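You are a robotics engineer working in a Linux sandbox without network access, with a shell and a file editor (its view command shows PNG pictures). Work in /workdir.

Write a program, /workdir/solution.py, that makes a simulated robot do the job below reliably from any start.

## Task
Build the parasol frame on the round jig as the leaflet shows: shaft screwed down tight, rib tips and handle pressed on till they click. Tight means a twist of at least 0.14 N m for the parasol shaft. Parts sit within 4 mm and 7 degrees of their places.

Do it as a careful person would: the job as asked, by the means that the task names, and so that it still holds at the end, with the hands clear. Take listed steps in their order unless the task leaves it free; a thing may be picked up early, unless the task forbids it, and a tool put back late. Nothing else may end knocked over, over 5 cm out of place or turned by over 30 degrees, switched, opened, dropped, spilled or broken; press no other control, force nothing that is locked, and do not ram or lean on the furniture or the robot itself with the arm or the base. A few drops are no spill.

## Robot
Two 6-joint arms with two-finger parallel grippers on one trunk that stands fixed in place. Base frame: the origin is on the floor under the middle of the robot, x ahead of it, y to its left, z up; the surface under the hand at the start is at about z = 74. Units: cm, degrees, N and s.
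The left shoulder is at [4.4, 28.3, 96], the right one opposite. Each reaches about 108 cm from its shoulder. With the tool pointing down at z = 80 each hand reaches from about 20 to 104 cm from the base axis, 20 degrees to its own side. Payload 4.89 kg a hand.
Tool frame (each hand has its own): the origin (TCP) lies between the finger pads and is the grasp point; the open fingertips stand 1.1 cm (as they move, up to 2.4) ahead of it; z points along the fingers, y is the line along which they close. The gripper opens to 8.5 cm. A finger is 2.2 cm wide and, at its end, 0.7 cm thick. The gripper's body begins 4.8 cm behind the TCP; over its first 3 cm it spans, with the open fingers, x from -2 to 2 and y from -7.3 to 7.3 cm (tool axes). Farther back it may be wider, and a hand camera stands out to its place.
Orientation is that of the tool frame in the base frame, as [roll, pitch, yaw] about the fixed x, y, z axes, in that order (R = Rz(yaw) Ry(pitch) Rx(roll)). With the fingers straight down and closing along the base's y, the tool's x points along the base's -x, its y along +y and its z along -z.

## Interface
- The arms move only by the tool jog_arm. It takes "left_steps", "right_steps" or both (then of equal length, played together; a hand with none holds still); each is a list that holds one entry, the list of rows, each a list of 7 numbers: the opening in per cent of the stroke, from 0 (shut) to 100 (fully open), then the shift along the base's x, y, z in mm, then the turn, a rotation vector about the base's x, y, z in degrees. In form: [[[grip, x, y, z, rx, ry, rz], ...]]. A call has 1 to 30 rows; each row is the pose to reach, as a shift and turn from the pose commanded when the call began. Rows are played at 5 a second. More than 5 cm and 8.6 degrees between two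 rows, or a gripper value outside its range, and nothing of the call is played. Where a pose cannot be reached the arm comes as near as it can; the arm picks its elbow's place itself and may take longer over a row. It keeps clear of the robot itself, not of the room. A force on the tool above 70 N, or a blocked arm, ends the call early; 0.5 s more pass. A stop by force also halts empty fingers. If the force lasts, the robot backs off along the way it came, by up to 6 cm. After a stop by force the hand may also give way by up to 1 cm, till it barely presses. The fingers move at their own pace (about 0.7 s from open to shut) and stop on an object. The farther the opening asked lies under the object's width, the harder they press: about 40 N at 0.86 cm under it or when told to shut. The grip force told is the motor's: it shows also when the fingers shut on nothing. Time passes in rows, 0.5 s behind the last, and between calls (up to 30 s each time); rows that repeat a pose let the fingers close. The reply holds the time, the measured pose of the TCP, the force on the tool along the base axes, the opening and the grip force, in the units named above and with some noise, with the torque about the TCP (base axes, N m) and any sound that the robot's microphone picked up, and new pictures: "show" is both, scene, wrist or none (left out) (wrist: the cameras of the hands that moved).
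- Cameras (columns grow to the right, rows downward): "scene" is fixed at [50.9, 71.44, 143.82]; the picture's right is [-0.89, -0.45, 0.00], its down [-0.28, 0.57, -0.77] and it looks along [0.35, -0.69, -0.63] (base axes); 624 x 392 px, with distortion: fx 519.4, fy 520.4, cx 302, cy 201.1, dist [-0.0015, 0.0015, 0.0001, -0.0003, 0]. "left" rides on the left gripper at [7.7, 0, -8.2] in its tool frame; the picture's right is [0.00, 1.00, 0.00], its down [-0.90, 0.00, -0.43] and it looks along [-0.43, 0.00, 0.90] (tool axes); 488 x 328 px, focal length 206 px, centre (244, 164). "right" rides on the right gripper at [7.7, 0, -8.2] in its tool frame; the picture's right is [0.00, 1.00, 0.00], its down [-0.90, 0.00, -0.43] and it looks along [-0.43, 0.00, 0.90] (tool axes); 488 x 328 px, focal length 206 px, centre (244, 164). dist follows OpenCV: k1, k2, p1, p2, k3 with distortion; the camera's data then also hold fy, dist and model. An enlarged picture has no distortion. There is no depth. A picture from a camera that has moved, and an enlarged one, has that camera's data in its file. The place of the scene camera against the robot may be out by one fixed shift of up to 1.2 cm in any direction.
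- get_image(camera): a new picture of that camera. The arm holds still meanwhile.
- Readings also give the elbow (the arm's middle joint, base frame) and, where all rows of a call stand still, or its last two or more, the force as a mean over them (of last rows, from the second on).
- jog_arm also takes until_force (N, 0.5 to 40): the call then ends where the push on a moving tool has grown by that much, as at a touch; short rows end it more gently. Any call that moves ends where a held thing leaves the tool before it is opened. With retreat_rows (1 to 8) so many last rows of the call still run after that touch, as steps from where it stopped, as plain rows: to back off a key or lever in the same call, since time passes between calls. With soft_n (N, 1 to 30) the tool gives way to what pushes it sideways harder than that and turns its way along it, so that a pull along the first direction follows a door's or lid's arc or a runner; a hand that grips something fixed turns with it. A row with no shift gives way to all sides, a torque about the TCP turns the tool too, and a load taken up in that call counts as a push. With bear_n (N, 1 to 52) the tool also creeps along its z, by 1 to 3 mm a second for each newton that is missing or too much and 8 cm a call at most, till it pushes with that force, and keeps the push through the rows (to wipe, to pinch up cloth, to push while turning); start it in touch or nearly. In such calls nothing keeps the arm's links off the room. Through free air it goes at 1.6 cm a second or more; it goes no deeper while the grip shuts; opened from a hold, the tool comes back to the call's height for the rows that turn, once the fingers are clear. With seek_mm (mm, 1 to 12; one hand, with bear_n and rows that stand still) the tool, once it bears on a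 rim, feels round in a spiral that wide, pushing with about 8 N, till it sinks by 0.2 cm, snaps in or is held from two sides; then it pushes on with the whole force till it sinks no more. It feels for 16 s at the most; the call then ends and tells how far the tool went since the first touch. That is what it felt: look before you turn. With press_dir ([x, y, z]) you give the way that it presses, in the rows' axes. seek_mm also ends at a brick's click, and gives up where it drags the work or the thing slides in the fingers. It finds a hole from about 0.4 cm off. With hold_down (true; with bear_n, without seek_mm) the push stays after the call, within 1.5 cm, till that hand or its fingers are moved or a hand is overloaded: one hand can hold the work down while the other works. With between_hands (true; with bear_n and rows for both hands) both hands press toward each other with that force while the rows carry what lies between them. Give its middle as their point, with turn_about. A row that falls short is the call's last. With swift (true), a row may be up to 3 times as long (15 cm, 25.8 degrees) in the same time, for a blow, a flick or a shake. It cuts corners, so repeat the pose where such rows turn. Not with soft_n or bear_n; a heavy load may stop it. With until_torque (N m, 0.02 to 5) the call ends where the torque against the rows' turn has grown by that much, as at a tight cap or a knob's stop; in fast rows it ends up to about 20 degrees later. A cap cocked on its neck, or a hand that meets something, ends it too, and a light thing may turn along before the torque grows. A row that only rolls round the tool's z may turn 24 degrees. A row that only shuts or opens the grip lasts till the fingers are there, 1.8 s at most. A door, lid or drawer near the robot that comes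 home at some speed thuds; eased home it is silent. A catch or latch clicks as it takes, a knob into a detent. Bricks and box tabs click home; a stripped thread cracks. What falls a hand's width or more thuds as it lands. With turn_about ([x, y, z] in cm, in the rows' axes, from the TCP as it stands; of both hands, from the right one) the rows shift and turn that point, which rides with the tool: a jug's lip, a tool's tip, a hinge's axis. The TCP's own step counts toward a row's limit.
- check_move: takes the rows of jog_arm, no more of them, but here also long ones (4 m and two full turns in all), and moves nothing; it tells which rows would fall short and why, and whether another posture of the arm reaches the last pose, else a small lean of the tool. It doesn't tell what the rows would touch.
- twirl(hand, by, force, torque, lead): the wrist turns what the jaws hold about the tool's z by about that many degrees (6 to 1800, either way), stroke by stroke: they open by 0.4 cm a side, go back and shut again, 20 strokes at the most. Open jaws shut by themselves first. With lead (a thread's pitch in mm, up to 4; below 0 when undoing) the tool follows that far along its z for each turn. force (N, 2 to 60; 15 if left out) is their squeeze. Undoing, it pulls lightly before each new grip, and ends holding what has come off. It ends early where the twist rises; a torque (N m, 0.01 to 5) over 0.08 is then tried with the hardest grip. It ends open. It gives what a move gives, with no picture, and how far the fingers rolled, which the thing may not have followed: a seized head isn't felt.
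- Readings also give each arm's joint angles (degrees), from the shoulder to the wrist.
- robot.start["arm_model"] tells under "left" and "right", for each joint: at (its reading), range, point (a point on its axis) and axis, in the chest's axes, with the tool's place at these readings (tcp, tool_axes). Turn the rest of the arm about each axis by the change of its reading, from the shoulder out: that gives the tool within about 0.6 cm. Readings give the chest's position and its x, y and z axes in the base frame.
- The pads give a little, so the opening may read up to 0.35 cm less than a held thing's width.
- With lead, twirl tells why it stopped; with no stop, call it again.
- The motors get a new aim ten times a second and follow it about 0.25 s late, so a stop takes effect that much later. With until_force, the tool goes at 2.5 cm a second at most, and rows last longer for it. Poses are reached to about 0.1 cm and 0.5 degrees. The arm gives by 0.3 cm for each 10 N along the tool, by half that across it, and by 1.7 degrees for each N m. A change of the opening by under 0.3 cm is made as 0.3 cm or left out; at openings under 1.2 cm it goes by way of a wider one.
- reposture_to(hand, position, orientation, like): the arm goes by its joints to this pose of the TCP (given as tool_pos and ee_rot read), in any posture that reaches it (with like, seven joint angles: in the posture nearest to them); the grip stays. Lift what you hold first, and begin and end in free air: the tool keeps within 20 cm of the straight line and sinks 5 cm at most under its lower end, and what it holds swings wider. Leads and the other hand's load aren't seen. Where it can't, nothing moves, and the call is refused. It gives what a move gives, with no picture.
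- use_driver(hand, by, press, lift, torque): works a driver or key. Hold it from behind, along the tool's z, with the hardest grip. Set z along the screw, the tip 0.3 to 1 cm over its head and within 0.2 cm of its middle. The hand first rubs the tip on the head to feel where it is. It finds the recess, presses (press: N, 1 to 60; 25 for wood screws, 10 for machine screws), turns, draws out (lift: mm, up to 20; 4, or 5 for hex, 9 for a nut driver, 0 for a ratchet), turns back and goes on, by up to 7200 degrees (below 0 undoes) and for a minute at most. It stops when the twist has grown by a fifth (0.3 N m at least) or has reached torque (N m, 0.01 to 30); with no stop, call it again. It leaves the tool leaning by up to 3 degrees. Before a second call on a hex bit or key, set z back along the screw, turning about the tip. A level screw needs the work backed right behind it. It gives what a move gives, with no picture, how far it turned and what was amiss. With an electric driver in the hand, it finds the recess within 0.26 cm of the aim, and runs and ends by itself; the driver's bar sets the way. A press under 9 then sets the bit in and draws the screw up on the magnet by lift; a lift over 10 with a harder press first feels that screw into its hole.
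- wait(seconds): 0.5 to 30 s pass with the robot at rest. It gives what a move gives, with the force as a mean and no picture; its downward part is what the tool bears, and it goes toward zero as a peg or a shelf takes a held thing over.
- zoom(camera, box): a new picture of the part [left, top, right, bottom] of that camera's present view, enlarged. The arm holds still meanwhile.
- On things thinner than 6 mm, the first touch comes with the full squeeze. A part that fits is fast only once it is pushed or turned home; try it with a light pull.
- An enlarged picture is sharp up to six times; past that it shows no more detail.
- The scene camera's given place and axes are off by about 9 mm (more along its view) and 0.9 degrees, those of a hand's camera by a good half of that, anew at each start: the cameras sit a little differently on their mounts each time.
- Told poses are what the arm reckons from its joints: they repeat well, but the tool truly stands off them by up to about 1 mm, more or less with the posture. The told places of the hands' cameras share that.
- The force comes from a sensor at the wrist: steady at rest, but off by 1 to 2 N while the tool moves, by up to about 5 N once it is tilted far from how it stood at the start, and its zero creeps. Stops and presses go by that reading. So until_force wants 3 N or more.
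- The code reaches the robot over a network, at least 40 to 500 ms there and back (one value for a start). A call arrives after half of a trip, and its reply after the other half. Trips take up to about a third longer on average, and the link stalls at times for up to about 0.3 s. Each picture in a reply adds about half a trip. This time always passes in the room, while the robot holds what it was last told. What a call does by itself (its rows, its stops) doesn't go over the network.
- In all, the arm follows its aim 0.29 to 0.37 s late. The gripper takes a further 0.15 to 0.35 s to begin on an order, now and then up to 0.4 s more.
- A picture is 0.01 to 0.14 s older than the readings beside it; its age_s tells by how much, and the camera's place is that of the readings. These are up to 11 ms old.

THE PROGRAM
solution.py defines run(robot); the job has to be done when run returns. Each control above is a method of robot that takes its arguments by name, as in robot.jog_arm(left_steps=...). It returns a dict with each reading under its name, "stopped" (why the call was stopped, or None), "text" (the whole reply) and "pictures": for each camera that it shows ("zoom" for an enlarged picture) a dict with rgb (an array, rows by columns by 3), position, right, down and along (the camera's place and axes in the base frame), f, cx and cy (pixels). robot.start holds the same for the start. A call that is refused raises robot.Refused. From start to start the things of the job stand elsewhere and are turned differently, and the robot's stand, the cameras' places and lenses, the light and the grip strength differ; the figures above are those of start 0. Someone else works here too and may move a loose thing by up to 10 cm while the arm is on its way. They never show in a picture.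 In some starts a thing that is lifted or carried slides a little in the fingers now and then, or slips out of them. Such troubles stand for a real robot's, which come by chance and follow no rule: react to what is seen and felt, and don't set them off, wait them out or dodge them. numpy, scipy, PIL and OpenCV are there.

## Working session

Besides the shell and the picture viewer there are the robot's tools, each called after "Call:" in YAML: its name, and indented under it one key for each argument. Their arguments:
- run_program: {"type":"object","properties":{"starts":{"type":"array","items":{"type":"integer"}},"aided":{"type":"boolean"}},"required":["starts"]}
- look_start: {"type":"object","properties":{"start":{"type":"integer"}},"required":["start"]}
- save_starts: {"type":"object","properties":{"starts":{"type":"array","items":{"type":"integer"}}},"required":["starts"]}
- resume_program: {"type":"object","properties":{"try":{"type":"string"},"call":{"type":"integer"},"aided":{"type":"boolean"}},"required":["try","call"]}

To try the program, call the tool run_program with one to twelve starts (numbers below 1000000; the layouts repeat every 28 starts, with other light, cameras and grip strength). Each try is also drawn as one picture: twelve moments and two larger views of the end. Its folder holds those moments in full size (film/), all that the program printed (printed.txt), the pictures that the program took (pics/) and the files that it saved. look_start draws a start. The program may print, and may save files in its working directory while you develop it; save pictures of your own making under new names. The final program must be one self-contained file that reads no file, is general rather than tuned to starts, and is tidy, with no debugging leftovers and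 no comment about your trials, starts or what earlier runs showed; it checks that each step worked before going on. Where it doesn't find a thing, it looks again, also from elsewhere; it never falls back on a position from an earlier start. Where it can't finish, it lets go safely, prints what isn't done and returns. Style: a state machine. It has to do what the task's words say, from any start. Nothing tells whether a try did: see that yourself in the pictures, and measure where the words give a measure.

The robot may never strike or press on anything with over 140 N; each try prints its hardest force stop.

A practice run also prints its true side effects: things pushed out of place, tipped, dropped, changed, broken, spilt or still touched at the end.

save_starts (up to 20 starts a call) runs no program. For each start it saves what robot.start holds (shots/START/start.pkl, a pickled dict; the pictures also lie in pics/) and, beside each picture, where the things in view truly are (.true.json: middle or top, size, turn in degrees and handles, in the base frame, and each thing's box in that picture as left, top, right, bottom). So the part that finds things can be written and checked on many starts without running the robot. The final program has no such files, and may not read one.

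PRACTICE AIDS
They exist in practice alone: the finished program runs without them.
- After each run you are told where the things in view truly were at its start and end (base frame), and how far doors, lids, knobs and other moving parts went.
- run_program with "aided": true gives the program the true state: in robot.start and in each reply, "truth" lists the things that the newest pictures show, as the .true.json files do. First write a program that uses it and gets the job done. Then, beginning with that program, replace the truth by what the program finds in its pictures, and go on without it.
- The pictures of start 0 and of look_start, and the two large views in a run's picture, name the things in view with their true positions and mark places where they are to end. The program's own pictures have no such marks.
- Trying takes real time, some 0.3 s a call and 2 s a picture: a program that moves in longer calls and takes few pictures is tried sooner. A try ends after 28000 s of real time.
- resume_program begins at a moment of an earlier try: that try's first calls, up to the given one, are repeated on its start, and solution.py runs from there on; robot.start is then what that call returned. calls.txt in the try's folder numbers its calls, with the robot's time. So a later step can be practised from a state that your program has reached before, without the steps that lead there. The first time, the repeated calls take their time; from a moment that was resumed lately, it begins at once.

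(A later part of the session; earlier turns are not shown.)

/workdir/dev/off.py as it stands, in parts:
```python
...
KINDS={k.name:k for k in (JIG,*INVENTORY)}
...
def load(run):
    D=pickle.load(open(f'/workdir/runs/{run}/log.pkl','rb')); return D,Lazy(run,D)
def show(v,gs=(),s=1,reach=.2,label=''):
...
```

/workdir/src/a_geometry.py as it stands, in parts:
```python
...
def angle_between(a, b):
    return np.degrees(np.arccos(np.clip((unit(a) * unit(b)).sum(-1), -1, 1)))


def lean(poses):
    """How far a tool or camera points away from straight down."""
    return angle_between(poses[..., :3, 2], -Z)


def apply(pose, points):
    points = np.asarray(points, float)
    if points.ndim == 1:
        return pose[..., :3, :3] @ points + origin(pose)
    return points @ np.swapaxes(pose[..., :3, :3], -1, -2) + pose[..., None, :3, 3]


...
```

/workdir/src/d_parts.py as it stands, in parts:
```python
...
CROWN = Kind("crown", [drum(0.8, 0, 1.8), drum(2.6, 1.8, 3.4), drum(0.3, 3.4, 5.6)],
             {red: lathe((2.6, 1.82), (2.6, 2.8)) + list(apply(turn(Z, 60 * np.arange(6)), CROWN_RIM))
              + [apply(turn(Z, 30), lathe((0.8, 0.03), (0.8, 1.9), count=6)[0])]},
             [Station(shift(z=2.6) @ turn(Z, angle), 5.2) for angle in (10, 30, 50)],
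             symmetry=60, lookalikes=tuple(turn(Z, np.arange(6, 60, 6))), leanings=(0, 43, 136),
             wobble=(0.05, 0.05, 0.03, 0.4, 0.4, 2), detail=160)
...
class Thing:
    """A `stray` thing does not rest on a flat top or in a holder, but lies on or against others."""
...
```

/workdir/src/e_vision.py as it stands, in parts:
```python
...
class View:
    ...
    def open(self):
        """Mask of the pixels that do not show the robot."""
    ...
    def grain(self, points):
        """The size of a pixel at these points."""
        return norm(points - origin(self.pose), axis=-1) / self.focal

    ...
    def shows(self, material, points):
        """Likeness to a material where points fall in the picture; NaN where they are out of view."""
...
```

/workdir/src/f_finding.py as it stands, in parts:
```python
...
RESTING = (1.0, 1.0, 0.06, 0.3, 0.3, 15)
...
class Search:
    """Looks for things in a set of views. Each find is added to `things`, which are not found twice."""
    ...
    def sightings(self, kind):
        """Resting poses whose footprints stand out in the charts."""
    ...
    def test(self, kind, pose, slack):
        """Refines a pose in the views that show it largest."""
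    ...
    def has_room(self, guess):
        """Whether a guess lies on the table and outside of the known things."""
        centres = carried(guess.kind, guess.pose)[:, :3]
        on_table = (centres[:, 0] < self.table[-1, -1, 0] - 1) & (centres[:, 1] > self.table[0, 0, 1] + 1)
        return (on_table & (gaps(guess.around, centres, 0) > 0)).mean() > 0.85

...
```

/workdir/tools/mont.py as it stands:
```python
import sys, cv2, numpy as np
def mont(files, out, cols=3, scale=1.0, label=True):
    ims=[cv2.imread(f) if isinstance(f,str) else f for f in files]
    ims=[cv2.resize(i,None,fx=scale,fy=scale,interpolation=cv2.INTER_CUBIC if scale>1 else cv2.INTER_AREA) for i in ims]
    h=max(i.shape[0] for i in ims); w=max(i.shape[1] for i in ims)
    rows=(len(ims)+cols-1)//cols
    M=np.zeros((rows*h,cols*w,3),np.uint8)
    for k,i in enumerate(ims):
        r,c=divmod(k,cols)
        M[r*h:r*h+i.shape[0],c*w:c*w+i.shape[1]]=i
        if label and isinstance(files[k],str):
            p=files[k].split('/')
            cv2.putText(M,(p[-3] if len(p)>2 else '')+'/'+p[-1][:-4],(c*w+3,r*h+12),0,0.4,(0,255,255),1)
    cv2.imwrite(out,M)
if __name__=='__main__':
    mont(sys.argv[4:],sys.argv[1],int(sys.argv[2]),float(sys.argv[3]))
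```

```bash
cd /workdir && for s in 115 122; do echo == $s; grep -v "^     \|fit " runs/027_start$s/trace.txt | head -34 | cut -c1-150; done
```

```text
== 115
ORIENT call 0 t 0.0
SURVEY call 42 t 114.4
MAKE_ROOM call 78 t 191.3
SURVEY call 85 t 233.4
  found leaflet None
PLAN call 116 t 293.6
  leg right crown w 5.2 c 0.3 lean 18.0 14.0 [ 95.64 -42.06  78.14] [ 92.09 -24.02  78.17]
PICK call 116 t 293.6
  !! the crown is not where it was seen
RECOVER call 119 t 332.9
SURVEY call 119 t 332.9
  found leaflet None
  found crown (array([ 95.21, -43.88,  75.61]), 'flat', np.float64(0.0))
PLAN call 163 t 413.4
  leg right crown w 5.2 c 0.0 lean 20.0 20.0 [ 95.22 -43.88  73.91] [82.12  0.93 75.54]
PICK call 163 t 413.4
HOVER call 169 t 454.1
INSERT call 169 t 454.1
  hold d [ 0.01 -0.02 -0.02  0.27 -0.05 -0.02]
CHECK call 177 t 491.1
PLAN call 181 t 495.0
  leg left rib w 0.4 c 0 lean 10.0 10.0 [75.6  30.97 75.35] [80.58  1.82 77.79]
PICK call 181 t 495.0
HOVER call 188 t 517.0
  hold d [ 0.    0.   -0.02  0.09  0.    0.01]
INSERT call 193 t 536.6
  hold d [ 0.    0.04 -0.01 -0.    0.15  0.02]
CHECK call 200 t 556.7
PLAN call 204 t 560.4
  leg left rib w 0.4 c 0 lean 10.0 10.0 [75.36 43.33 75.34] [83.66  0.04 77.79]
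PICK call 204 t 560.4
HOVER call 211 t 581.7
  hold d [-0.   -0.02 -0.01 -0.07 -0.04 -0.  ]
INSERT call 217 t 610.5
== 122
ORIENT call 0 t 0.0
SURVEY call 42 t 106.7
MAKE_ROOM call 78 t 184.3
SURVEY call 84 t 223.1
PLAN call 115 t 275.9
  leg right crown w 5.2 c 0.3 lean 35.0 34.0 [ 73.08 -56.9   78.21] [ 79.52 -35.59  78.18]
PICK call 115 t 275.9
PLAN call 118 t 309.0
  leg right crown w 5.2 c 0.3 lean 26.0 24.0 [ 73.02 -56.57  78.27] [ 79.52 -34.41  78.18]
PICK call 118 t 309.0
  !! the crown is not where it was seen
RECOVER call 121 t 324.1
SURVEY call 121 t 324.1
  found crown (array([ 71.77, -57.83,  75.68]), 'flat', np.float64(0.0))
PLAN call 163 t 399.5
  leg right crown w 5.2 c 0.0 lean 30.0 30.0 [ 71.77 -57.83  73.98] [87.21 -8.96 75.55]
PICK call 163 t 399.5
HOVER call 168 t 437.3
INSERT call 168 t 437.3
  hold d [ 0.04 -0.02 -0.03  0.29 -0.26 -0.02]
CHECK call 179 t 483.1
PLAN call 183 t 486.8
  leg right rib w 0.4 c 0 lean 20.0 20.0 [75.79 19.1  75.38] [ 87.21 -10.75  77.79]
PICK call 183 t 486.8
HOVER call 191 t 510.5
  hold d [-0.02 -0.01  0.08 -0.04  0.99  0.  ]
INSERT call 197 t 535.8
  hold d [-0.    0.01  0.   -0.04  0.24  0.02]
CHECK call 206 t 561.0
PLAN call 210 t 564.8
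  leg left rib w 0.4 c 0 lean 20.0 20.0 [72.8  27.84 75.36] [85.67 -9.86 77.79]
PICK call 210 t 564.8
HOVER call 218 t 587.9
  hold d [ 0.   -0.02  0.03  0.07  0.28 -0.08]
```

```bash
cd /workdir && cat src/f_finding.py src/h_survey.py
```

```text
# ---------------------------------------------------------------- finding things on the table

GRID = 0.25
BERTHED = (0.3, 0.3, 0.06, 0.5, 0.5, 1)
RESTING = (1.0, 1.0, 0.06, 0.3, 0.3, 15)
HELD_FAST = (0.03, 0.08, 0.04, 0.5, 0.7, 0.5)
SLID = (0.4, 0.1, 0.4, 0.7, 6, 0.7)
JOLTED = (0.3, 0.3, 0.5, 4, 4, 3)
ASKEW = (1.0, 1.0, 1.0, 15, 15, 15)


def lattice(low, high, level, step):
    xs, ys = np.meshgrid(np.arange(low[0], high[0], step), np.arange(low[1], high[1], step), indexing="ij")
    return np.stack([xs, ys, np.full(xs.shape, float(level))], -1)


def fuse(material, views, points):
    """Mean likeness of points to a material; near and steep views count most."""
    total, weight = 0, 1e-12
    for view in views:
        values, rays = view.shows(material, points), origin(view.pose) - points
        trust = np.isfinite(values) * np.abs(rays[..., 2]) / (rays ** 2).sum(-1) ** 2
        total, weight = total + trust * np.nan_to_num(values), weight + trust
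    return (total / weight).astype(np.float32)


def table_corners(views, level):
    """The near right and the far left corner of the green top."""
    points = lattice((10, -110), (160, 110), level, 0.5)
    mask = cv2.morphologyEx((fuse(green, views, points) > 0.5).astype(np.uint8), cv2.MORPH_OPEN, np.ones((5, 5)))
    count, labels, sizes, _ = cv2.connectedComponentsWithStats(mask)
    if count < 2:
        raise Trouble("the table is not in sight")
    top = np.isin(labels, 1 + np.flatnonzero(sizes[1:, 4] > 0.3 * sizes[1:, 4].max()))
    rows, columns = (np.flatnonzero(sums > 0.25 * sums.max()) for sums in (top.sum(1), top.sum(0)))
    return points[rows[0], columns[0]], points[rows[-1], columns[-1]]


def stencil(pieces):
    """Weights that tell the footprint of convex pieces from a band round it."""
    half = int(max(np.abs(piece[:, :2]).max() for piece in pieces) / GRID) + 5
    inside = np.zeros((2 * half + 1,) * 2, np.uint8)
    for piece in pieces:
        cv2.fillConvexPoly(inside, cv2.convexHull(np.rint(half + piece[:, 1::-1] / GRID).astype(np.int32)), 1)
    band = cv2.dilate(inside, cv2.getStructuringElement(cv2.MORPH_ELLIPSE, (7, 7))) - inside
    return (inside / inside.sum() - band / band.sum()).astype(np.float32)


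def match(kind, pose, slack, views, around, drift=0.06):
    """The guess that fits the views best near a pose or near one of its lookalikes."""
    def fit(start):
        guess = Guess(kind, start, slack, around=around)
        if views:
            refine([guess], views, np.clip(0.12 * kind.radius, 0.6, 3), drift)
        return guess

    first = fit(pose)
    others = [fit(first.pose @ lookalike) for lookalike in kind.lookalikes if first.rating > 0.25]
    best = max([first] + others, key=lambda guess: guess.rating)
    best.pose = kind.spun_like(best.pose, pose)
    return best


def distinct(kind, scores, poses, most):
    """The best scored poses that differ from each other."""
    kept, centred = [], frame(kind.middle)
    for i in np.argsort(scores)[::-1]:
        if scores[i] < 0.15 or len(kept) == most:
            break
        if not any(within(kind.spun_like(poses[i], other) @ centred, other @ centred, 1.2, 25) for other in kept):
            kept.append(poses[i])
    return kept


class Search:
    """Looks for things in a set of views. Each find is added to `things`, which are not found twice."""

    def __init__(self, views, table, things, drift=0.06):
        self.views, self.corners, self.things, self.drift = views, table, things, drift
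        self.table = lattice(*table, table[0][2], GRID)
        self.maps = {}

    @property
    def solids(self):
        return [solid for thing in self.things for solid in thing.solids]

    def floor(self):
        """The table's points, raised to the tops of the holders on it."""
        points = self.table.copy()
        for top in (thing.solids[0] for thing in self.things if not thing.kind.stations):
            points[gaps([top], self.table + 0.3 * Z, 0) < 0, 2] = origin(top.pose)[2] + top.half[2]
        return points

    def chart(self, kind, material, floor, height):
        """Likeness to a material at a height over the floor, without what known things account for."""
        points = floor + height * Z
        if not kind.stations:
            return fuse(material, self.views, points) * (floor[..., 2] == self.table[..., 2])
        if (material, height) not in self.maps:
            self.maps[material, height] = fuse(material, self.views, points)
        alike = [solid for thing in self.things if material in thing.kind.shapes for solid in thing.solids]
        return self.maps[material, height] * (gaps(alike, points, 0.3) > 0)

    def sightings(self, kind):
        """Resting poses whose footprints stand out in the charts."""
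        floor, rated = self.floor(), []
        for leaning in kind.leanings:
            rests = kind.rests(leaning, min(ROUND, np.degrees(0.45 / min(kind.radius, 8))))
            charts = {material: self.chart(kind, material, floor, min(apply(rests[0], np.vstack(pieces))[:, 2].mean(), 2.5))
                      for material, pieces in kind.shapes.items()}
            for rest in rests:
                score = sum(cv2.filter2D(charts[material], -1, stencil([apply(rest, piece) for piece in pieces]))
                            for material, pieces in kind.shapes.items())
                rated.append((score.max(), frame(floor.reshape(-1, 3)[score.argmax()]) @ rest))
        return distinct(kind, *zip(*rated), 6 + 2 * len(kind.leanings))

    def strays(self, kind, spot, step=0.25, count=40000):
        """Poses in any attitude round a spot that fill space of the kind's colours in which nothing known stands."""
        low, high = np.clip([spot - 19, spot + 19], *self.corners)
        points = np.stack([lattice(low, high + step, low[2] + height, step) for height in np.arange(0, 11, step)])
        space = np.array([np.max([fuse(material, self.views, layer) for material in kind.shapes], 0) for layer in points])
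        space[space > 0.2] *= gaps(self.solids, points[space > 0.2], 0.15) > 0
        seeds = points[space - uniform_filter(space, int((2 * np.ptp(kind.points, axis=0).min() + 1) / step)) > 0.35]
        if not len(seeds):
            return []
        random, reach = np.random.default_rng(0), np.ptp(kind.points, axis=0) / 2 + 1
        probes = random.uniform(-reach, reach, (20000, 3))
        outside = gaps(kind.solids, probes + kind.middle, 0)
        inner, band = probes[outside < -0.08][:50], probes[np.abs(outside - 0.6) < 0.2][:50]

        def score(poses):
            within, around = (map_coordinates(space, (apply(poses, each) - low).T[[2, 0, 1]] / step, order=1).T.mean(-1)
                              for each in (inner, band))
            return within - around

        poses = frame(random.choice(seeds, count), Rotation.random(count, random).as_matrix())
        poses = poses @ frame(-random.choice(inner, count))
        poses = poses[angle_between(poses[:, :3, 2], Z) < max(kind.leanings) + 60]
        poses = poses[np.argsort(np.concatenate([score(some) for some in np.array_split(poses, 10)]))[-200:]]
        for spread in np.geomspace(0.5, 0.05, 20):
            shifts, turns = random.normal(0, spread, (2, 40, 3)) * np.linspace(0, 1, 40)[:, None]
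            trials = poses[:, None] @ frame(shifts * reach / 2, Rotation.from_rotvec(turns * reach / reach.max() / 1.5).as_matrix())
            poses = trials[np.arange(len(poses)), score(trials).argmax(1)]
        return distinct(kind, score(poses), poses @ frame(-kind.middle), 8)

    def berths(self, kind):
        """Poses in the holders' berths that no known thing takes up."""
        poses = [thing.pose @ berth for thing in self.things for berth in thing.kind.berths.get(kind, [])]
        return [pose for pose in poses if all(norm(origin(pose) - origin(thing.pose)) > 1 for thing in self.things)]

    def test(self, kind, pose, slack):
        """Refines a pose in the views that show it largest."""
        middle = apply(pose, kind.middle)
        views = [view for view in self.views if np.isfinite(view.shows(green, apply(pose, kind.points))).mean() > 0.4]
        views.sort(key=lambda view: view.grain(middle))
        coarsest = max([kind.radius / 60] + [1.5 * view.grain(middle) for view in views[:2]])
        views = [view for view in views if view.grain(middle) < coarsest][:4 + int(kind.radius / 4)]
        return match(kind, pose, slack, views, self.solids, self.drift)

    def unseated(self, rib):
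        """Whether the views show that a fitted rib has left its place, or lies too high at the crown or the fork."""
        others = Search(self.views, self.corners, [thing for thing in self.things if thing is not rib])
        guess = others.test(RIB, rib.pose, JOLTED)
        rise = max(((guess.pose - rib.pose) @ rib_point(radius))[2, 3] for radius in (RIB_PIN[0], FORK_SPAN[0]))
        return guess.seen > 1 and (guess.support < 0.22 or rise > 0.55)

    def has_room(self, guess):
        """Whether a guess lies on the table and outside of the known things."""
        centres = carried(guess.kind, guess.pose)[:, :3]
        on_table = (centres[:, 0] < self.table[-1, -1, 0] - 1) & (centres[:, 1] > self.table[0, 0, 1] + 1)
        return (on_table & (gaps(guess.around, centres, 0) > 0)).mean() > 0.85

    def astray(self, kind, seats, spot):
        """Guesses in the seats and round a spot, made with all that might be taken for the kind masked out."""
        alike = [thing for thing in self.things if thing.kind is LEAFLET or thing.kind.shapes.keys() & kind.shapes.keys()]
        masks = grown([solid for thing in alike for solid in thing.solids], 0.25)
        search = Search([view.without(masks) for view in self.views], self.corners, self.things)
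        guesses = [search.test(kind, pose, ASKEW) for pose in search.strays(kind, spot)]
        return [self.test(kind, pose, ASKEW) for pose in seats] + list(filter(self.has_room, guesses))

    def right_way_round(self, rib):
        """A rib's bar looks the same end for end; the bright spigot tells how it lies."""
        poses = rib @ RIB_CHORD @ turn(Z, [0, 180]) @ inv(RIB_CHORD)
        return poses[fuse(steel, self.views, apply(poses @ RIB_END, np.outer([0.3, 0.6, 0.9], Z))).sum(1).argmax()]

    def find(self, kind, seats=(), spot=None):
        """The best supported thing of a kind, or None. If one was lost at a spot, it need not lie flat."""
        berthed = [guess for pose in self.berths(kind) if (guess := self.test(kind, pose, BERTHED)).rating > 0.4]
        resting = berthed or [guess for pose in self.sightings(kind)
                              if (guess := self.test(kind, pose, RESTING)).rating > 0.52 and self.has_room(guess)]
        need, astray = max([0.52] + [guess.rating + 0.06 for guess in resting]), []
        if spot is not None and not berthed and need < 0.92:
            astray = [guess for guess in self.astray(kind, seats, spot) if guess.rating > need]
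        if not resting + astray:
            return None
        pose = max(resting + astray, key=lambda guess: guess.rating).pose
        self.things.append(Thing(kind, self.right_way_round(pose) if kind is RIB and not berthed else pose, bool(astray)))
        return self.things[-1]
# ---------------------------------------------------------------- getting to know the workplace

TABLE_HEIGHT = 74.0
TALLEST_THING = 27.0
CALIBRATION_AIMS = [(-18, 0, 0), (-14, 28, 0), (-14, -28, 0), (-20, 0, 0), (-5, 30, 0), (-5, -30, 0), (-18, 0, 0)]
INVENTORY = {LEAFLET: 1, RACK: 1, STAND: 1, TRAY: 1, CROWN: 1, HANDLE: 1, RUNNER: 1, SHAFT: 1, KEEPER: 1, TIP: 6, RIB: 6}


def novelty(cameras, used):
    """How far camera poses are from the most alike of those used before, in cm and degrees."""
    return np.min([norm(origin(cameras) - origin(pose), axis=-1) + angle_between(cameras[..., :3, 2], pose[:3, 2])
                   + 0.3 * angle_between(cameras[..., :3, 0], pose[:3, 0]) for pose in used] or [0], axis=0)


def furnish(cell, views, level):
    """Takes the table's place from the views. It stands in a corner, with a door frame before it in the right wall."""
    (front, right, _), (back, _, _) = cell.table = table_corners(views, level)
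    cell.furniture = [block((0, 200), (-200, 200), (0, level)), block((back, 200), (-200, 200), (0, 250)),
                      block((0, 200), (-200, right), (0, 250)), block((0, front - 6), (-200, right + 3), (0, 250))]


def unexplored(cell):
    """A stand-in for whatever may be on the table."""
    near, far = cell.table
    return Thing(Kind("unknown", [block(*zip(near, far + TALLEST_THING * Z))], {}), frame())


def orient(cell, spread):
    """Finds the table and the jig from places that vary by `spread`, and calibrates both hand cameras on the jig."""
    overview = [arm.first_view for arm in cell.arms]
    for arm in cell.arms:
        arm.opening = 1.5
        arm.travel(frame([68, -20 * arm.sign, 114] + spread * cell.random.uniform([-1, -1, 0], 1)) @ DOWN)
        overview.append(arm.picture())
        arm.lens.balance(overview[-1].raw)
    furnish(cell, overview, TABLE_HEIGHT)
    jig = Search(overview, cell.table, [], drift=0.6).find(JIG)
    if jig is None:
        raise Trouble("the jig is not in sight")
    cell.things, guesses = [unexplored(cell)], []
    for arm in cell.arms:
        arm.other.park()
        views = []
        for aim in CALIBRATION_AIMS:
            used = [view.pose for view in views]
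            arm.face(jig.middle, (38, 44, 52), lambda cameras: (lean(cameras) / 40) ** 2 - novelty(cameras, used) / 20, aim)
            views.append(arm.picture(apply(jig.pose, JIG.points)))
        guesses.append(Guess(JIG, jig.pose, (2, 2, 0.3, 0, 0, 5)))
        for reach in (1.2, 0.3):
            refine(guesses[-1:], views, reach, lens=arm.lens)
        if guesses[-1].support < 0.6:
            raise Trouble(f"the {arm.side} camera's pictures of the jig do not agree")
    offset, rotation = difference(guesses[1].pose, guesses[0].pose)
    jig.pose = about(jig.middle, twist(np.r_[offset, rotation] / 2)) @ guesses[0].pose
    return jig


def survey(cell, jig, fitted, earlier, seats, spot):
    """Looks over the whole table, from other camera poses than the `earlier` ones, and finds the loose things anew.

    If a part for one of the `seats` was lost at a `spot`, that is looked at more closely. Returns the camera poses.
    """
    known = [thing for thing in cell.things if thing.kind in INVENTORY]
    (_, right, level), (_, left, _) = cell.table
    patches = [shift(jig.middle[0], y, level) for y in np.linspace(left - 22, right + 16, 9)]
    patches += [] if spot is None else list(frame(np.clip(spot + ring(4, 0, 4), *cell.table) + 3 * Z))
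    views, used = [], []
    for patch in sorted(patches, key=lambda patch: -patch[1, 3]):
        arm = cell.left if patch[1, 3] > jig.middle[1] else cell.right
        arm.other.park()
        arm.face(origin(patch), (36, 42, 48),
                 lambda cameras: ((lean(cameras) - 28) / 13) ** 2 + cameras[..., 2, 3] / 20
                 - novelty(cameras, earlier + used) / 30)
        views += [arm.picture(), arm.picture(apply(patch, ring(13, 0)))]
        used.append(views[-1].pose)
    furnish(cell, views, origin(jig.pose)[2])
    search = Search(views, cell.table, [jig] + fitted)
    if all(thing.kind is not KEEPER for thing in fitted):
        search.things = [thing for thing in search.things if not (thing.kind is RIB and search.unseated(thing))]
    for kind, count in INVENTORY.items():
        for _ in range(count - sum(thing.kind is kind for thing in search.things)):
            poses = [seat.pose for seat in seats if seat.kind is kind]
            if not search.find(kind, poses, spot if poses else None):
                search.things += [thing for thing in known if thing.kind is kind and not kind.stations]
                break
    cell.things = search.things
    return used
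```

```bash
cd /workdir && cat dev/off.py; ls tmp/*.py | head -80; grep -n "CROWN = " -A12 src/d_parts.py; grep -n "def rests" -A14 src/d_parts.py
```

```text
import glob,pickle,sys,time,json
for f in sorted(glob.glob('/workdir/src/*.py')): exec(compile(open(f).read(),f,'exec'))
sys.path.insert(0,'/workdir/tools')
from mont import mont
np.set_printoptions(precision=2,suppress=True,linewidth=200)
KINDS={k.name:k for k in (JIG,*INVENTORY)}
class Lazy:
    def __init__(s,run,D): s.run,s.D=run,D
    def __len__(s): return len(s.D['log'])
    def __getitem__(s,i):
        if isinstance(i,slice): return [s[j] for j in range(*i.indices(len(s)))]
        D=s.D; l=dict(D['log'][i])
        if 'img' in l:
            n,a,b=l['img']; f=open(f'/workdir/runs/{s.run}/{n}','rb'); f.seek(a); l['rgb']=cv2.imdecode(np.frombuffer(f.read(b),'u1'),1)
        elif 'rgb' not in l: l['rgb']=np.zeros((328,488,3),'u1')
        class Rb: start=dict(D['start'],**l['read'])
        c=Cell(Rb); v=View(l,Lens(*l['lens']),c.left.solids+c.right.solids); v.tag=l['tag']; v.side=l['side']; v.read=l['read']; v.cell=c; v.call=l.get('call'); v.truth=l.get('truth')
        v.things=[Thing(KINDS[n],p) for n,p in l['things'] if n in KINDS]; return v
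def load(run):
    D=pickle.load(open(f'/workdir/runs/{run}/log.pkl','rb')); return D,Lazy(run,D)
def show(v,gs=(),s=1,reach=.2,label=''):
    im=cv2.resize((255*np.clip(v.rgb[...,::-1]/230,0,1)**.8).astype('u1'),None,fx=s,fy=s,interpolation=cv2.INTER_CUBIC)
    for g in gs:
        if isinstance(g,Thing): g=Guess(g.kind,g.pose,RESTING,around=[x for t in gs if t is not g for x in moved(t.pose,t.kind.solids)])
        P,F,O,_=g.edges(v,np.zeros(3),reach)
        for p,f,o in zip(P,F,O):
            cv2.circle(im,tuple(np.round((v.pixels(p)+.5)*s-.5).astype(int).tolist()),1 if s>1 else 0,(0,255,255) if o==o else (255,0,255),-1)
            if o==o and s>1: cv2.circle(im,tuple(np.round((v.pixels(p+o*f)+.5)*s-.5).astype(int).tolist()),0,(255,255,0))
    if v.pose[2,1]>0: im=im[::-1,::-1].copy()
    cv2.putText(im,label,(3,14*s),0,.5*s,(255,255,255),s)
    return im
def six(M): return np.r_[origin(M),rotation_vector(M[:3,:3])]
def truths(n):
    T={}
    for f in glob.glob(f'/workdir/shots/{n%28}/pics/*.true.json'):
        for t in json.load(open(f))['things']: T[t['name'],tuple(t['centre'])]=t
    return list(T.values())
tmp/a1.py
tmp/a2.py
tmp/alt1.py
tmp/b1.py
tmp/b2.py
tmp/b3.py
tmp/b4.py
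tmp/b5.py
tmp/b6.py
tmp/b7.py
tmp/b8.py
tmp/c1.py
tmp/c2.py
tmp/c3.py
tmp/col.py
tmp/cr.py
tmp/f1.py
tmp/f2.py
tmp/f3.py
tmp/f4.py
tmp/hz.py
tmp/k7.py
tmp/kfit.py
tmp/mem1.py
tmp/mv.py
tmp/mv2.py
tmp/pw.py
tmp/r84.py
tmp/rb1.py
tmp/rb2.py
tmp/rb3.py
tmp/t1.py
tmp/t2.py
tmp/t3.py
tmp/t4.py
tmp/t5.py
tmp/v1.py
tmp/v2.py
tmp/v3.py
86:CROWN = Kind("crown", [drum(0.8, 0, 1.8), drum(2.6, 1.8, 3.4), drum(0.3, 3.4, 5.6)],
87-             {red: lathe((2.6, 1.82), (2.6, 2.8)) + list(apply(turn(Z, 60 * np.arange(6)), CROWN_RIM))
88-              + [apply(turn(Z, 30), lathe((0.8, 0.03), (0.8, 1.9), count=6)[0])]},
89-             [Station(shift(z=2.6) @ turn(Z, angle), 5.2) for angle in (10, 30, 50)],
90-             symmetry=60, lookalikes=tuple(turn(Z, np.arange(6, 60, 6))), leanings=(0, 43, 136),
91-             wobble=(0.05, 0.05, 0.03, 0.4, 0.4, 2), detail=160)
92-
93-RIB_PIN = np.array([1.68, 3.85])
94-RIB_LINE = np.array([(1.42, 4.675), (3.6, 4.675), (8.1, 5.2), (13.0, 6.57), (17.15, 8.25)]) - RIB_PIN
95-RIB_END = shift(RIB_LINE[-1, 0], 0, RIB_LINE[-1, 1]) @ turn(Y, 68) @ shift(z=0.1)
96-RIB_CHORD = beam(RIB_LINE[0], RIB_LINE[-1], 0, 0).pose
97-SPIGOT = 1.33
98-
68:    def rests(self, leaning, step):
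69-        """Poses in which it rests with its middle over the origin, turned in steps about the vertical."""
70-        pose = turn(X, leaning)
71-        x, y, _ = apply(pose, self.middle)
72-        pose = shift(-x, -y, -apply(pose, self.points)[:, 2].min() if leaning else 0) @ pose
73-        return turn(Z, np.arange(0, 360 if leaning % 180 else self.symmetry, step)) @ pose
74-
75-
76-def either_way(*stations):
77-    return [station._replace(pose=station.pose @ turn(Z, angle)) for station in stations for angle in (0, 180)]
78-
79-
80-def wooden(name, solids, **more):
81-    return Kind(name, solids, {wood: [vertices(solid) for solid in solids]}, **more)
82-
```

```bash
cd /workdir && cat > tmp/d1.py <<'E'
exec(open('/workdir/dev/off.py').read())
run=sys.argv[1]; a,b=int(sys.argv[2]),int(sys.argv[3])
D,L=load(run)
idx=[i for i,l in enumerate(D['log']) if a<l['call']<=b and l['tag']=='survey']
views=[L[i] for i in idx]
S=D['snaps'][min(D['snaps'])]
print([ (t.kind.name,t.middle, lean(t.pose)) for t in views[0].things if t.kind is CROWN])
things=[Thing(KINDS[n],np.array(p)) for n,p in S['things'] if not KINDS[n].stations]
s=Search(views,np.array(S['table']),things)
gs=[]
for p in s.sightings(CROWN):
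    g=s.test(CROWN,p,RESTING); gs.append(g); print(apply(p,CROWN.middle),angle_between(p[:3,2],Z).round(),'->',apply(g.pose,CROWN.middle),round(g.rating,2),s.has_room(g))
g=max(gs,key=lambda g:g.rating); m=apply(g.pose,CROWN.middle)
vs=sorted([v for v in views if np.isfinite(v.shows(green,apply(g.pose,CROWN.points))).mean()>.4],key=lambda v:v.grain(m))[:4]
ims=[]
for v in vs:
    im=show(v,[g],2); ims.append(im)
cv2.imwrite('/workdir/tmp/m.png',cv2.resize(np.vstack([np.hstack(ims[:2]),np.hstack(ims[2:4])]),None,fx=.7,fy=.7,interpolation=cv2.INTER_AREA))
E
OMP_NUM_THREADS=1 timeout 500 python3 tmp/d1.py 027_start115 85 116; cp tmp/m.png tmp/m1.png; OMP_NUM_THREADS=1 timeout 500 python3 tmp/d1.py 027_start122 84 115
```

```text
[('crown', array([ 95.2 , -43.91,  75.6 ]), np.float64(179.9719588289731))]
[ 95.25 -43.    76.94] 136.0 -> [ 95.36 -43.21  76.92] 0.81 True
[ 95.25 -43.    75.7 ] 43.0 -> [ 95.61 -43.2   75.66] 0.67 True
[ 94.75 -44.    75.7 ] 43.0 -> [ 95.01 -44.37  75.66] 0.78 True
[ 73.25 -12.75  76.94] 136.0 -> [ 73.22 -12.94  76.89] 0.31 True
[ 94.5  -44.    76.94] 136.0 -> [ 94.6  -43.95  76.92] 0.78 True
[ 95.5  -43.5   76.94] 136.0 -> [ 95.59 -43.6   76.93] 0.64 True
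[ 94.25 -43.75  75.7 ] 43.0 -> [ 94.58 -44.13  75.69] 0.68 True
[ 94.75 -44.25  76.94] 136.0 -> [ 94.89 -44.15  76.94] 0.64 True
[ 73.25 -13.    76.94] 136.0 -> [ 73.11 -13.37  76.96] 0.32 True
[ 95.5  -43.25  75.7 ] 43.0 -> [ 95.82 -43.72  75.64] 0.78 True
[ 95.25 -44.    76.94] 136.0 -> [ 95.17 -43.8   76.92] 0.35 True
[ 72.25 -13.25  76.94] 136.0 -> [ 72.15 -13.59  76.79] 0.38 True
[('crown', array([ 71.68, -57.87,  75.64]), np.float64(179.96913645715094))]
[ 81.75 -29.    76.95] 136.0 -> [ 81.62 -28.96  76.95] 0.35 True
[ 82.25 -28.    76.95] 136.0 -> [ 82.19 -27.95  76.95] 0.36 True
[ 82.   -29.25  75.71] 43.0 -> [ 81.96 -29.09  75.74] 0.34 True
[ 81.75 -29.    75.71] 43.0 -> [ 81.71 -28.83  75.71] 0.32 True
[ 72.25 -57.75  76.95] 136.0 -> [ 72.35 -57.83  76.99] 0.56 True
[ 71.   -57.5   76.95] 136.0 -> [ 71.27 -57.71  76.91] 0.66 True
[ 82.25 -28.25  75.71] 43.0 -> [ 82.33 -28.02  75.71] 0.37 True
[ 72.25 -57.5   75.71] 43.0 -> [ 72.34 -58.32  75.7 ] 0.61 True
[ 82.   -29.25  76.95] 136.0 -> [ 81.48 -29.39  76.98] 0.37 True
[ 71.5  -58.    76.95] 136.0 -> [ 71.41 -58.14  76.94] 0.5 True
[ 72.25 -57.25  75.71] 43.0 -> [ 72.48 -57.45  75.69] 0.53 True
[ 72.25 -57.5   76.95] 136.0 -> [ 72.23 -57.71  76.99] 0.66 True
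```

```bash
cd /workdir && cat > tmp/d2.py <<'E'
exec(open('/workdir/dev/off.py').read())
run=sys.argv[1]; a,b=int(sys.argv[2]),int(sys.argv[3])
D,L=load(run)
idx=[i for i,l in enumerate(D['log']) if a<l['call']<=b and l['tag']=='survey']
views=[L[i] for i in idx]
S=D['snaps'][min(D['snaps'])]
things=[Thing(KINDS[n],np.array(p)) for n,p in S['things'] if not KINDS[n].stations]
s=Search(views,np.array(S['table']),things)
_d=distinct
def distinct(kind,scores,poses,most):
    for l in kind.leanings:
        sc=[(x,apply(p,kind.middle)) for x,p in zip(scores,poses) if abs(angle_between(p[:3,2],Z)-l)<1]
        if sc: print(l,len(sc),max(sc,key=itemgetter(0)))
    return _d(kind,scores,poses,most)
s.sightings(CROWN)
E
OMP_NUM_THREADS=1 timeout 500 python3 tmp/d2.py 027_start115 85 116;OMP_NUM_THREADS=1 timeout 500 python3 tmp/d2.py 027_start115 42 78; OMP_NUM_THREADS=1 timeout 500 python3 tmp/d2.py 027_start122 84 115; OMP_NUM_THREADS=1 timeout 500 python3 tmp/d2.py 027_start122 42 78
```

```text
0 8 (np.float32(0.57609874), array([ 94.75, -43.5 ,  75.64]))
43 44 (np.float32(0.60059714), array([ 95.25, -43.  ,  75.7 ]))
136 44 (np.float32(0.60076296), array([ 95.25, -43.  ,  76.94]))
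0 8 (np.float32(0.81303173), array([ 95.25, -44.  ,  75.64]))
43 44 (np.float32(0.8160549), array([ 95. , -44.5,  75.7]))
136 44 (np.float32(0.8025217), array([ 94.75, -44.25,  76.94]))
0 8 (np.float32(0.5770273), array([ 71.75, -57.25,  75.65]))
43 44 (np.float32(0.59712815), array([ 82.  , -29.25,  75.71]))
136 44 (np.float32(0.601958), array([ 81.75, -29.  ,  76.95]))
0 8 (np.float32(0.7820072), array([ 71.5 , -58.  ,  75.65]))
43 44 (np.float32(0.7757461), array([ 71.  , -57.5 ,  75.71]))
136 44 (np.float32(0.76505274), array([ 71.  , -57.75,  76.95]))
```

View /workdir/tmp/m1.png

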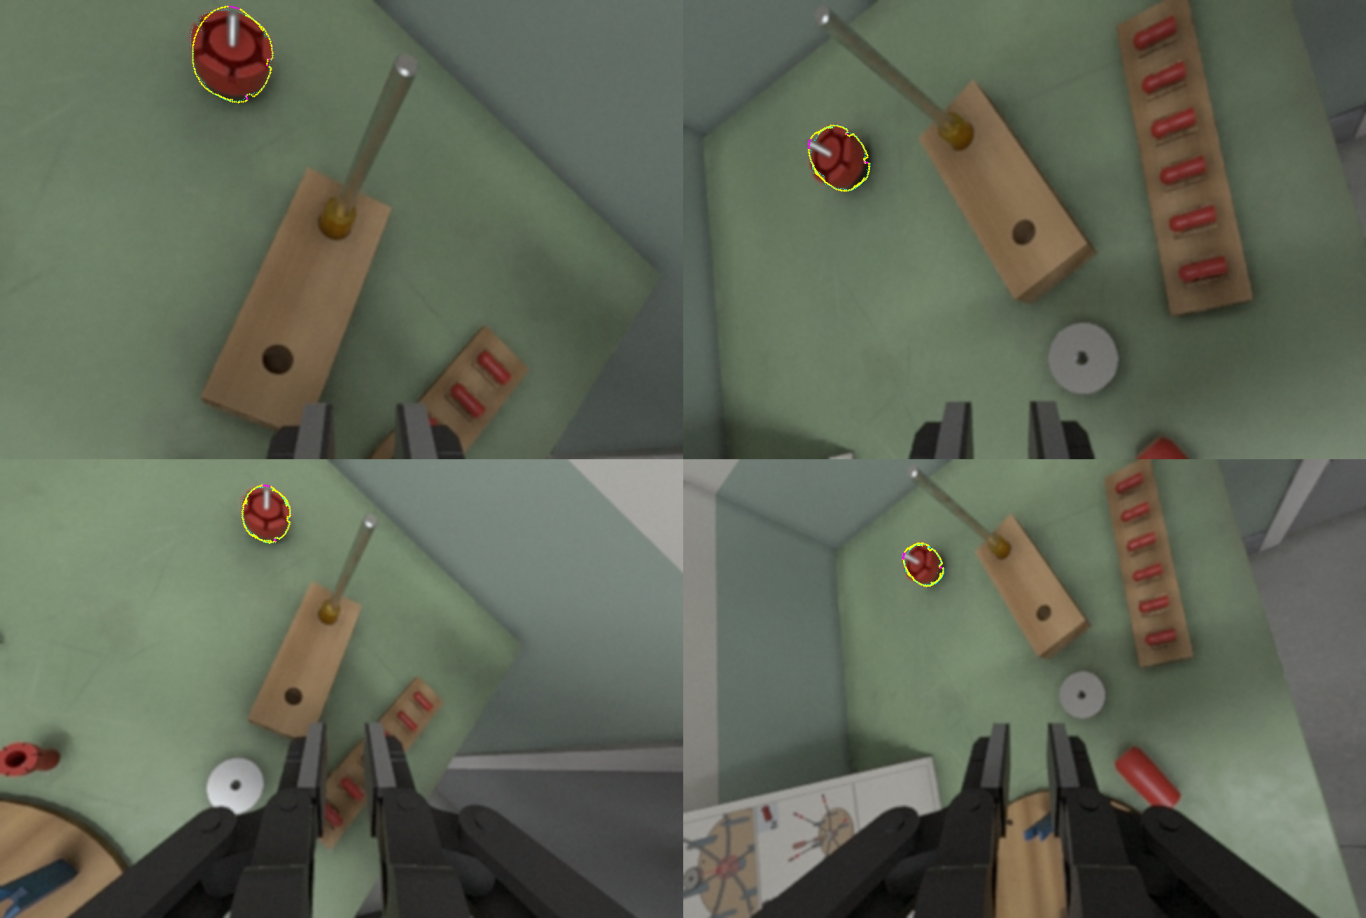

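```bash
cd /workdir && cat tools/e | head -30; sed -n 1,30p src/a_geometry.py; cat src/d_parts.py
```

```text
#!/bin/bash
(echo "import sys; sys.path.insert(0,'/workdir/tools'); from ed import sub"; cat) | python3 -
"""Builds the parasol frame on its jig. Units: cm, degrees, N; poses are 4x4 matrices in the base frame."""
import itertools
from dataclasses import dataclass, field
from enum import Enum, auto
from functools import cached_property, lru_cache
from operator import itemgetter
from typing import NamedTuple

import cv2
import numpy as np
from numpy.linalg import inv, norm
from scipy.ndimage import map_coordinates, uniform_filter
from scipy.optimize import linear_sum_assignment
from scipy.sparse.csgraph import dijkstra
from scipy.spatial.transform import Rotation


class Trouble(Exception):
    """A step did not work; the message says what was seen or felt."""


# ---------------------------------------------------------------- geometry

X, Y, Z = np.eye(3)


def frame(position=(0, 0, 0), axes=np.eye(3)):
    position, axes = np.asarray(position, float), np.asarray(axes, float)
    pose = np.zeros(np.broadcast_shapes(position.shape[:-1], axes.shape[:-2]) + (4, 4))
    pose[..., :3, :3], pose[..., :3, 3], pose[..., 3, 3] = axes, position, 1
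# ---------------------------------------------------------------- models of the things

ROUND = 15
PAD_MIDDLE = ((0, 1.1, 0), (0, 0.7, 0.3), (0, 0.33, 0.8))
PAD_SIDES = tuple((side * aside, depth, cost) for side in (-1, 1)
                  for aside, depth, cost in ((0.55, 0.5, 1.2), (0.35, 0.24, 1.5), (0.6, 0.16, 2.0), (0.85, 0.22, 3.0)))
PAD_EDGE = ((0, 0.16, 2.0), (-0.98, 0.11, 3.0), (0.98, 0.11, 3.0))


class Station(NamedTuple):
    """A place to grip: the pads close along its y, and the untilted tool points along its -z.

    `pad_points` tell where it may lie on the pads, as (aside from their middle line, behind their ends, cost).
    """
    pose: np.ndarray
    width: float
    cost: float = 0.0
    squeeze: float = 1.0
    tilts: range = range(-180, 180, 10)
    pad_points: tuple = PAD_MIDDLE + PAD_SIDES


@dataclass(eq=False)
class Kind:
    """Solids for keeping clear, and convex pieces by material for seeing.

    A part's origin lies at the end that goes in first, and it is fitted along its -z. It looks the same after a turn
    of `symmetry` about z, and much the same after any of the `lookalikes`. On a flat top it can rest with any of the
    `leanings` about x. Once fitted, it may still shift along and turn about its axes by `wobble`.
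    A holder's first solid is its flat top, and its `berths` are the poses of the parts that it is made to hold.
    """
    name: str
    solids: list
    shapes: dict
    stations: list = field(default_factory=list)
    berths: dict = field(default_factory=dict)
    symmetry: int = ROUND
    lookalikes: tuple = ()
    leanings: tuple = (0,)
    wobble: tuple = (0.02, 0.02, 0.02, 0, 0, 0)
    detail: int = 90

    @cached_property
    def balls(self):
        return balls(self.solids)

    @cached_property
    def points(self):
        return np.vstack([piece for pieces in self.shapes.values() for piece in pieces])

    @cached_property
    def middle(self):
        return (self.points.min(0) + self.points.max(0)) / 2

    @cached_property
    def radius(self):
        return norm(self.points - self.middle, axis=1).max()

    @cached_property
    def spins(self):
        return turn(Z, np.arange(0, 360, self.symmetry))

    def spun_like(self, pose, other):
        """Of the poses that are the same for this kind, the one nearest to another."""
        poses = pose @ self.spins
        return poses[norm(difference(poses, other)[1], axis=1).argmin()]

    def rests(self, leaning, step):
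        """Poses in which it rests with its middle over the origin, turned in steps about the vertical."""
        pose = turn(X, leaning)
        x, y, _ = apply(pose, self.middle)
        pose = shift(-x, -y, -apply(pose, self.points)[:, 2].min() if leaning else 0) @ pose
        return turn(Z, np.arange(0, 360 if leaning % 180 else self.symmetry, step)) @ pose


def either_way(*stations):
    return [station._replace(pose=station.pose @ turn(Z, angle)) for station in stations for angle in (0, 180)]


def wooden(name, solids, **more):
    return Kind(name, solids, {wood: [vertices(solid) for solid in solids]}, **more)


CROWN_RIM = np.array([(r * np.cos(a), r * np.sin(a), z) for r in (2.0, 2.6) for z in (2.8, 3.37)
                      for a in np.linspace(0.28 / r, np.pi / 3 - 0.28 / r, 7)])
CROWN = Kind("crown", [drum(0.8, 0, 1.8), drum(2.6, 1.8, 3.4), drum(0.3, 3.4, 5.6)],
             {red: lathe((2.6, 1.82), (2.6, 2.8)) + list(apply(turn(Z, 60 * np.arange(6)), CROWN_RIM))
              + [apply(turn(Z, 30), lathe((0.8, 0.03), (0.8, 1.9), count=6)[0])]},
             [Station(shift(z=2.6) @ turn(Z, angle), 5.2) for angle in (10, 30, 50)],
             symmetry=60, lookalikes=tuple(turn(Z, np.arange(6, 60, 6))), leanings=(0, 43, 136),
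             wobble=(0.05, 0.05, 0.03, 0.4, 0.4, 2), detail=160)

RIB_PIN = np.array([1.68, 3.85])
RIB_LINE = np.array([(1.42, 4.675), (3.6, 4.675), (8.1, 5.2), (13.0, 6.57), (17.15, 8.25)]) - RIB_PIN
RIB_END = shift(RIB_LINE[-1, 0], 0, RIB_LINE[-1, 1]) @ turn(Y, 68) @ shift(z=0.1)
RIB_CHORD = beam(RIB_LINE[0], RIB_LINE[-1], 0, 0).pose
SPIGOT = 1.33


def rib_point(radius):
    return shift(radius - RIB_PIN[0], 0, np.interp(radius - RIB_PIN[0], *RIB_LINE.T))


RIB_SIDES = [Station(rib_point(radius), 0.4, cost) for radius, cost in ((4.6, 0.3), (6.5, 0), (9, 0.4), (14, 3))]
RIB_EDGES = [Station(rib_point(radius) @ turn(Y, -slope) @ turn(X, 90), 0.52, cost, pad_points=PAD_MIDDLE + PAD_EDGE)
             for radius, slope, cost in ((15, 22, 4), (12, 16, 5), (9.5, 16, 6), (6.5, 7, 7), (4.2, 7, 7))]
RIB = Kind("rib", [beam(a, b, 0.4, 0.55) for a, b in zip(RIB_LINE, RIB_LINE[1:])] + [drum(0.2, 0, 0.6)]
           + moved(RIB_END, [drum(0.17, 0, SPIGOT)]),
           {black: [np.vstack([corners([x], (-0.2, 0.2), (z - 0.275, z + 0.275)) for x, z in ends])
                    for ends in zip(RIB_LINE, RIB_LINE[1:])]},
           either_way(*RIB_SIDES, *RIB_EDGES),
           symmetry=360, leanings=(90, -90), wobble=(0.12, 0.08, 0.03, 1, 0.3, 1.5), detail=130)
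KEEPER = Kind("keeper disc", [drum(2.4, 0, 0.9)], {steel: lathe((2.38, 0.84), (2.38, 0.9))}, [Station(shift(z=0.55), 4.8)])
SHAFT = Kind("shaft", [drum(1.0, 0, 4), drum(0.5, 4, 15)],
             {brass: lathe((1.0, 0), (1.0, 4)), mirror: lathe((0.5, 4), (0.5, 15))},
             [Station(shift(z=height), 1.0, cost) for height, cost in ((6, 0), (9.5, 0.2), (13.5, 0.5))],
             leanings=(0, 91), wobble=(0.08, 0.08, 0.05, 0.8, 0.8, 0))
RUNNER = Kind("runner", [drum(0.85, 0, 2.2), drum(1.2, 2.2, 3.2)],
              {red: lathe((0.85, 0), (0.83, 2.1), (1.16, 2.4), (1.16, 3.2))}, [Station(shift(z=2.8), 2.35)],
              leanings=(0, 82.6, 180))
HANDLE = Kind("handle", [drum(1.35, 0, 2.7), drum(1.5, 2.7, 5.5)],
              {red: [np.vstack(lathe((1.2, 0), (1.28, 0.15), (1.47, 3.6), (1.47, 4.9), (1.2, 5.5)))]},
              [Station(shift(z=4.2), 2.95)], leanings=(0, 86.8, 180))
TIP = Kind("rib tip", [drum(0.5, 0, 2.55)],
           {red: [np.vstack(lathe((0.43, 0), (0.48, 0.08), (0.45, 1.3), (0.4, 1.68))),
                  np.vstack(lathe((0.4, 1.68), (0.5, 2.0), (0.49, 2.2), (0.41, 2.4), (0.2, 2.55)))]},
           [Station(shift(z=1.45), 1.0)] + either_way(Station(shift(z=1.275) @ turn(X, 90), 2.55, 0.5, 0.28, range(1))),
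           lookalikes=(shift(z=2.55) @ turn(Y, 180),), leanings=(89.4,))

FORKS = turn(Z, 30 + 60 * np.arange(6))
FORK_SPAN = (10.78, 11.52)
FORK_PIECES = [corners(FORK_SPAN, (-0.88, 0.88), (1.2, 5.6))] + [
    np.vstack([corners(FORK_SPAN, (0.25 * s, 0.88 * s), (5.6, 6.25)), corners(FORK_SPAN, (0.62 * s, 0.88 * s), [6.9])])
    for s in (-1, 1)]
JIG = Kind("jig", [drum(13.5, 0, 1.2), drum(1.7, 1.2, 3.4)]
           + [solid for fork in FORKS for solid in moved(fork, [block(FORK_SPAN, (-0.88, 0.88), (1.2, 6.9))])],
           {blue: lathe((1.7, 1.2), (1.7, 3.4)) + [apply(fork, piece) for fork in FORKS for piece in FORK_PIECES],
            wood: lathe((13.5, 0), (13.5, 1.2), count=120)}, symmetry=60, detail=200)
RACK = wooden("rack", [block((-7.66, 4.69), (-9.2, 9.2), (0, 0.6)), block((-6.92, -6.1), (-9.15, 9.15), (0, 2.8)),
                       block((3.1, 3.9), (-9.15, 9.15), (0, 4.7))],
              berths={RIB: [shift(-8.19, 3.1 * (k - 2.5), 1.37) for k in range(6)]}, symmetry=360)
STAND = wooden("stand", [block((-7.96, 7.96), (-3, 3), (0, 2.66))],
               berths={SHAFT: [shift(x, 0, 0.4) for x in (-4.9, 4.9)]}, symmetry=180)
TRAY = wooden("tray", [block((-2.15, 2.15), (-9.96, 9.96), (0, 0.8)), block((-0.83, 0.83), (-9.5, 9.5), (0.8, 1.2))],
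              symmetry=180)
SHEET = shift(z=0.57) @ turn(Y, 30)
LEAFLET = Kind("leaflet", [block((-0.3, 17), (-21, 21), (0, 0.6))] + moved(SHEET, [block((-0.1, 6), (-21.2, 21.2), (0, 30))]),
               {paper: [apply(SHEET, corners((0, 0.2), (-21, 21), (0, 29.7))), corners((0, 15), (-21, 21), (0, 0.4))]},
               symmetry=360, detail=160)


def carried(kind, pose):
    """The balls that fill a thing in a pose."""
    return np.column_stack([apply(pose, kind.balls[:, :3]), kind.balls[:, 3]])


@dataclass(eq=False)
class Thing:
    """A `stray` thing does not rest on a flat top or in a holder, but lies on or against others."""
    kind: Kind
    pose: np.ndarray
    stray: bool = False

    @property
    def solids(self):
        return moved(self.pose, self.kind.solids)

    @property
    def middle(self):
        return apply(self.pose, self.kind.middle)

    @property
    def bottom(self):
        return apply(self.pose, self.kind.points)[:, 2].min()
```

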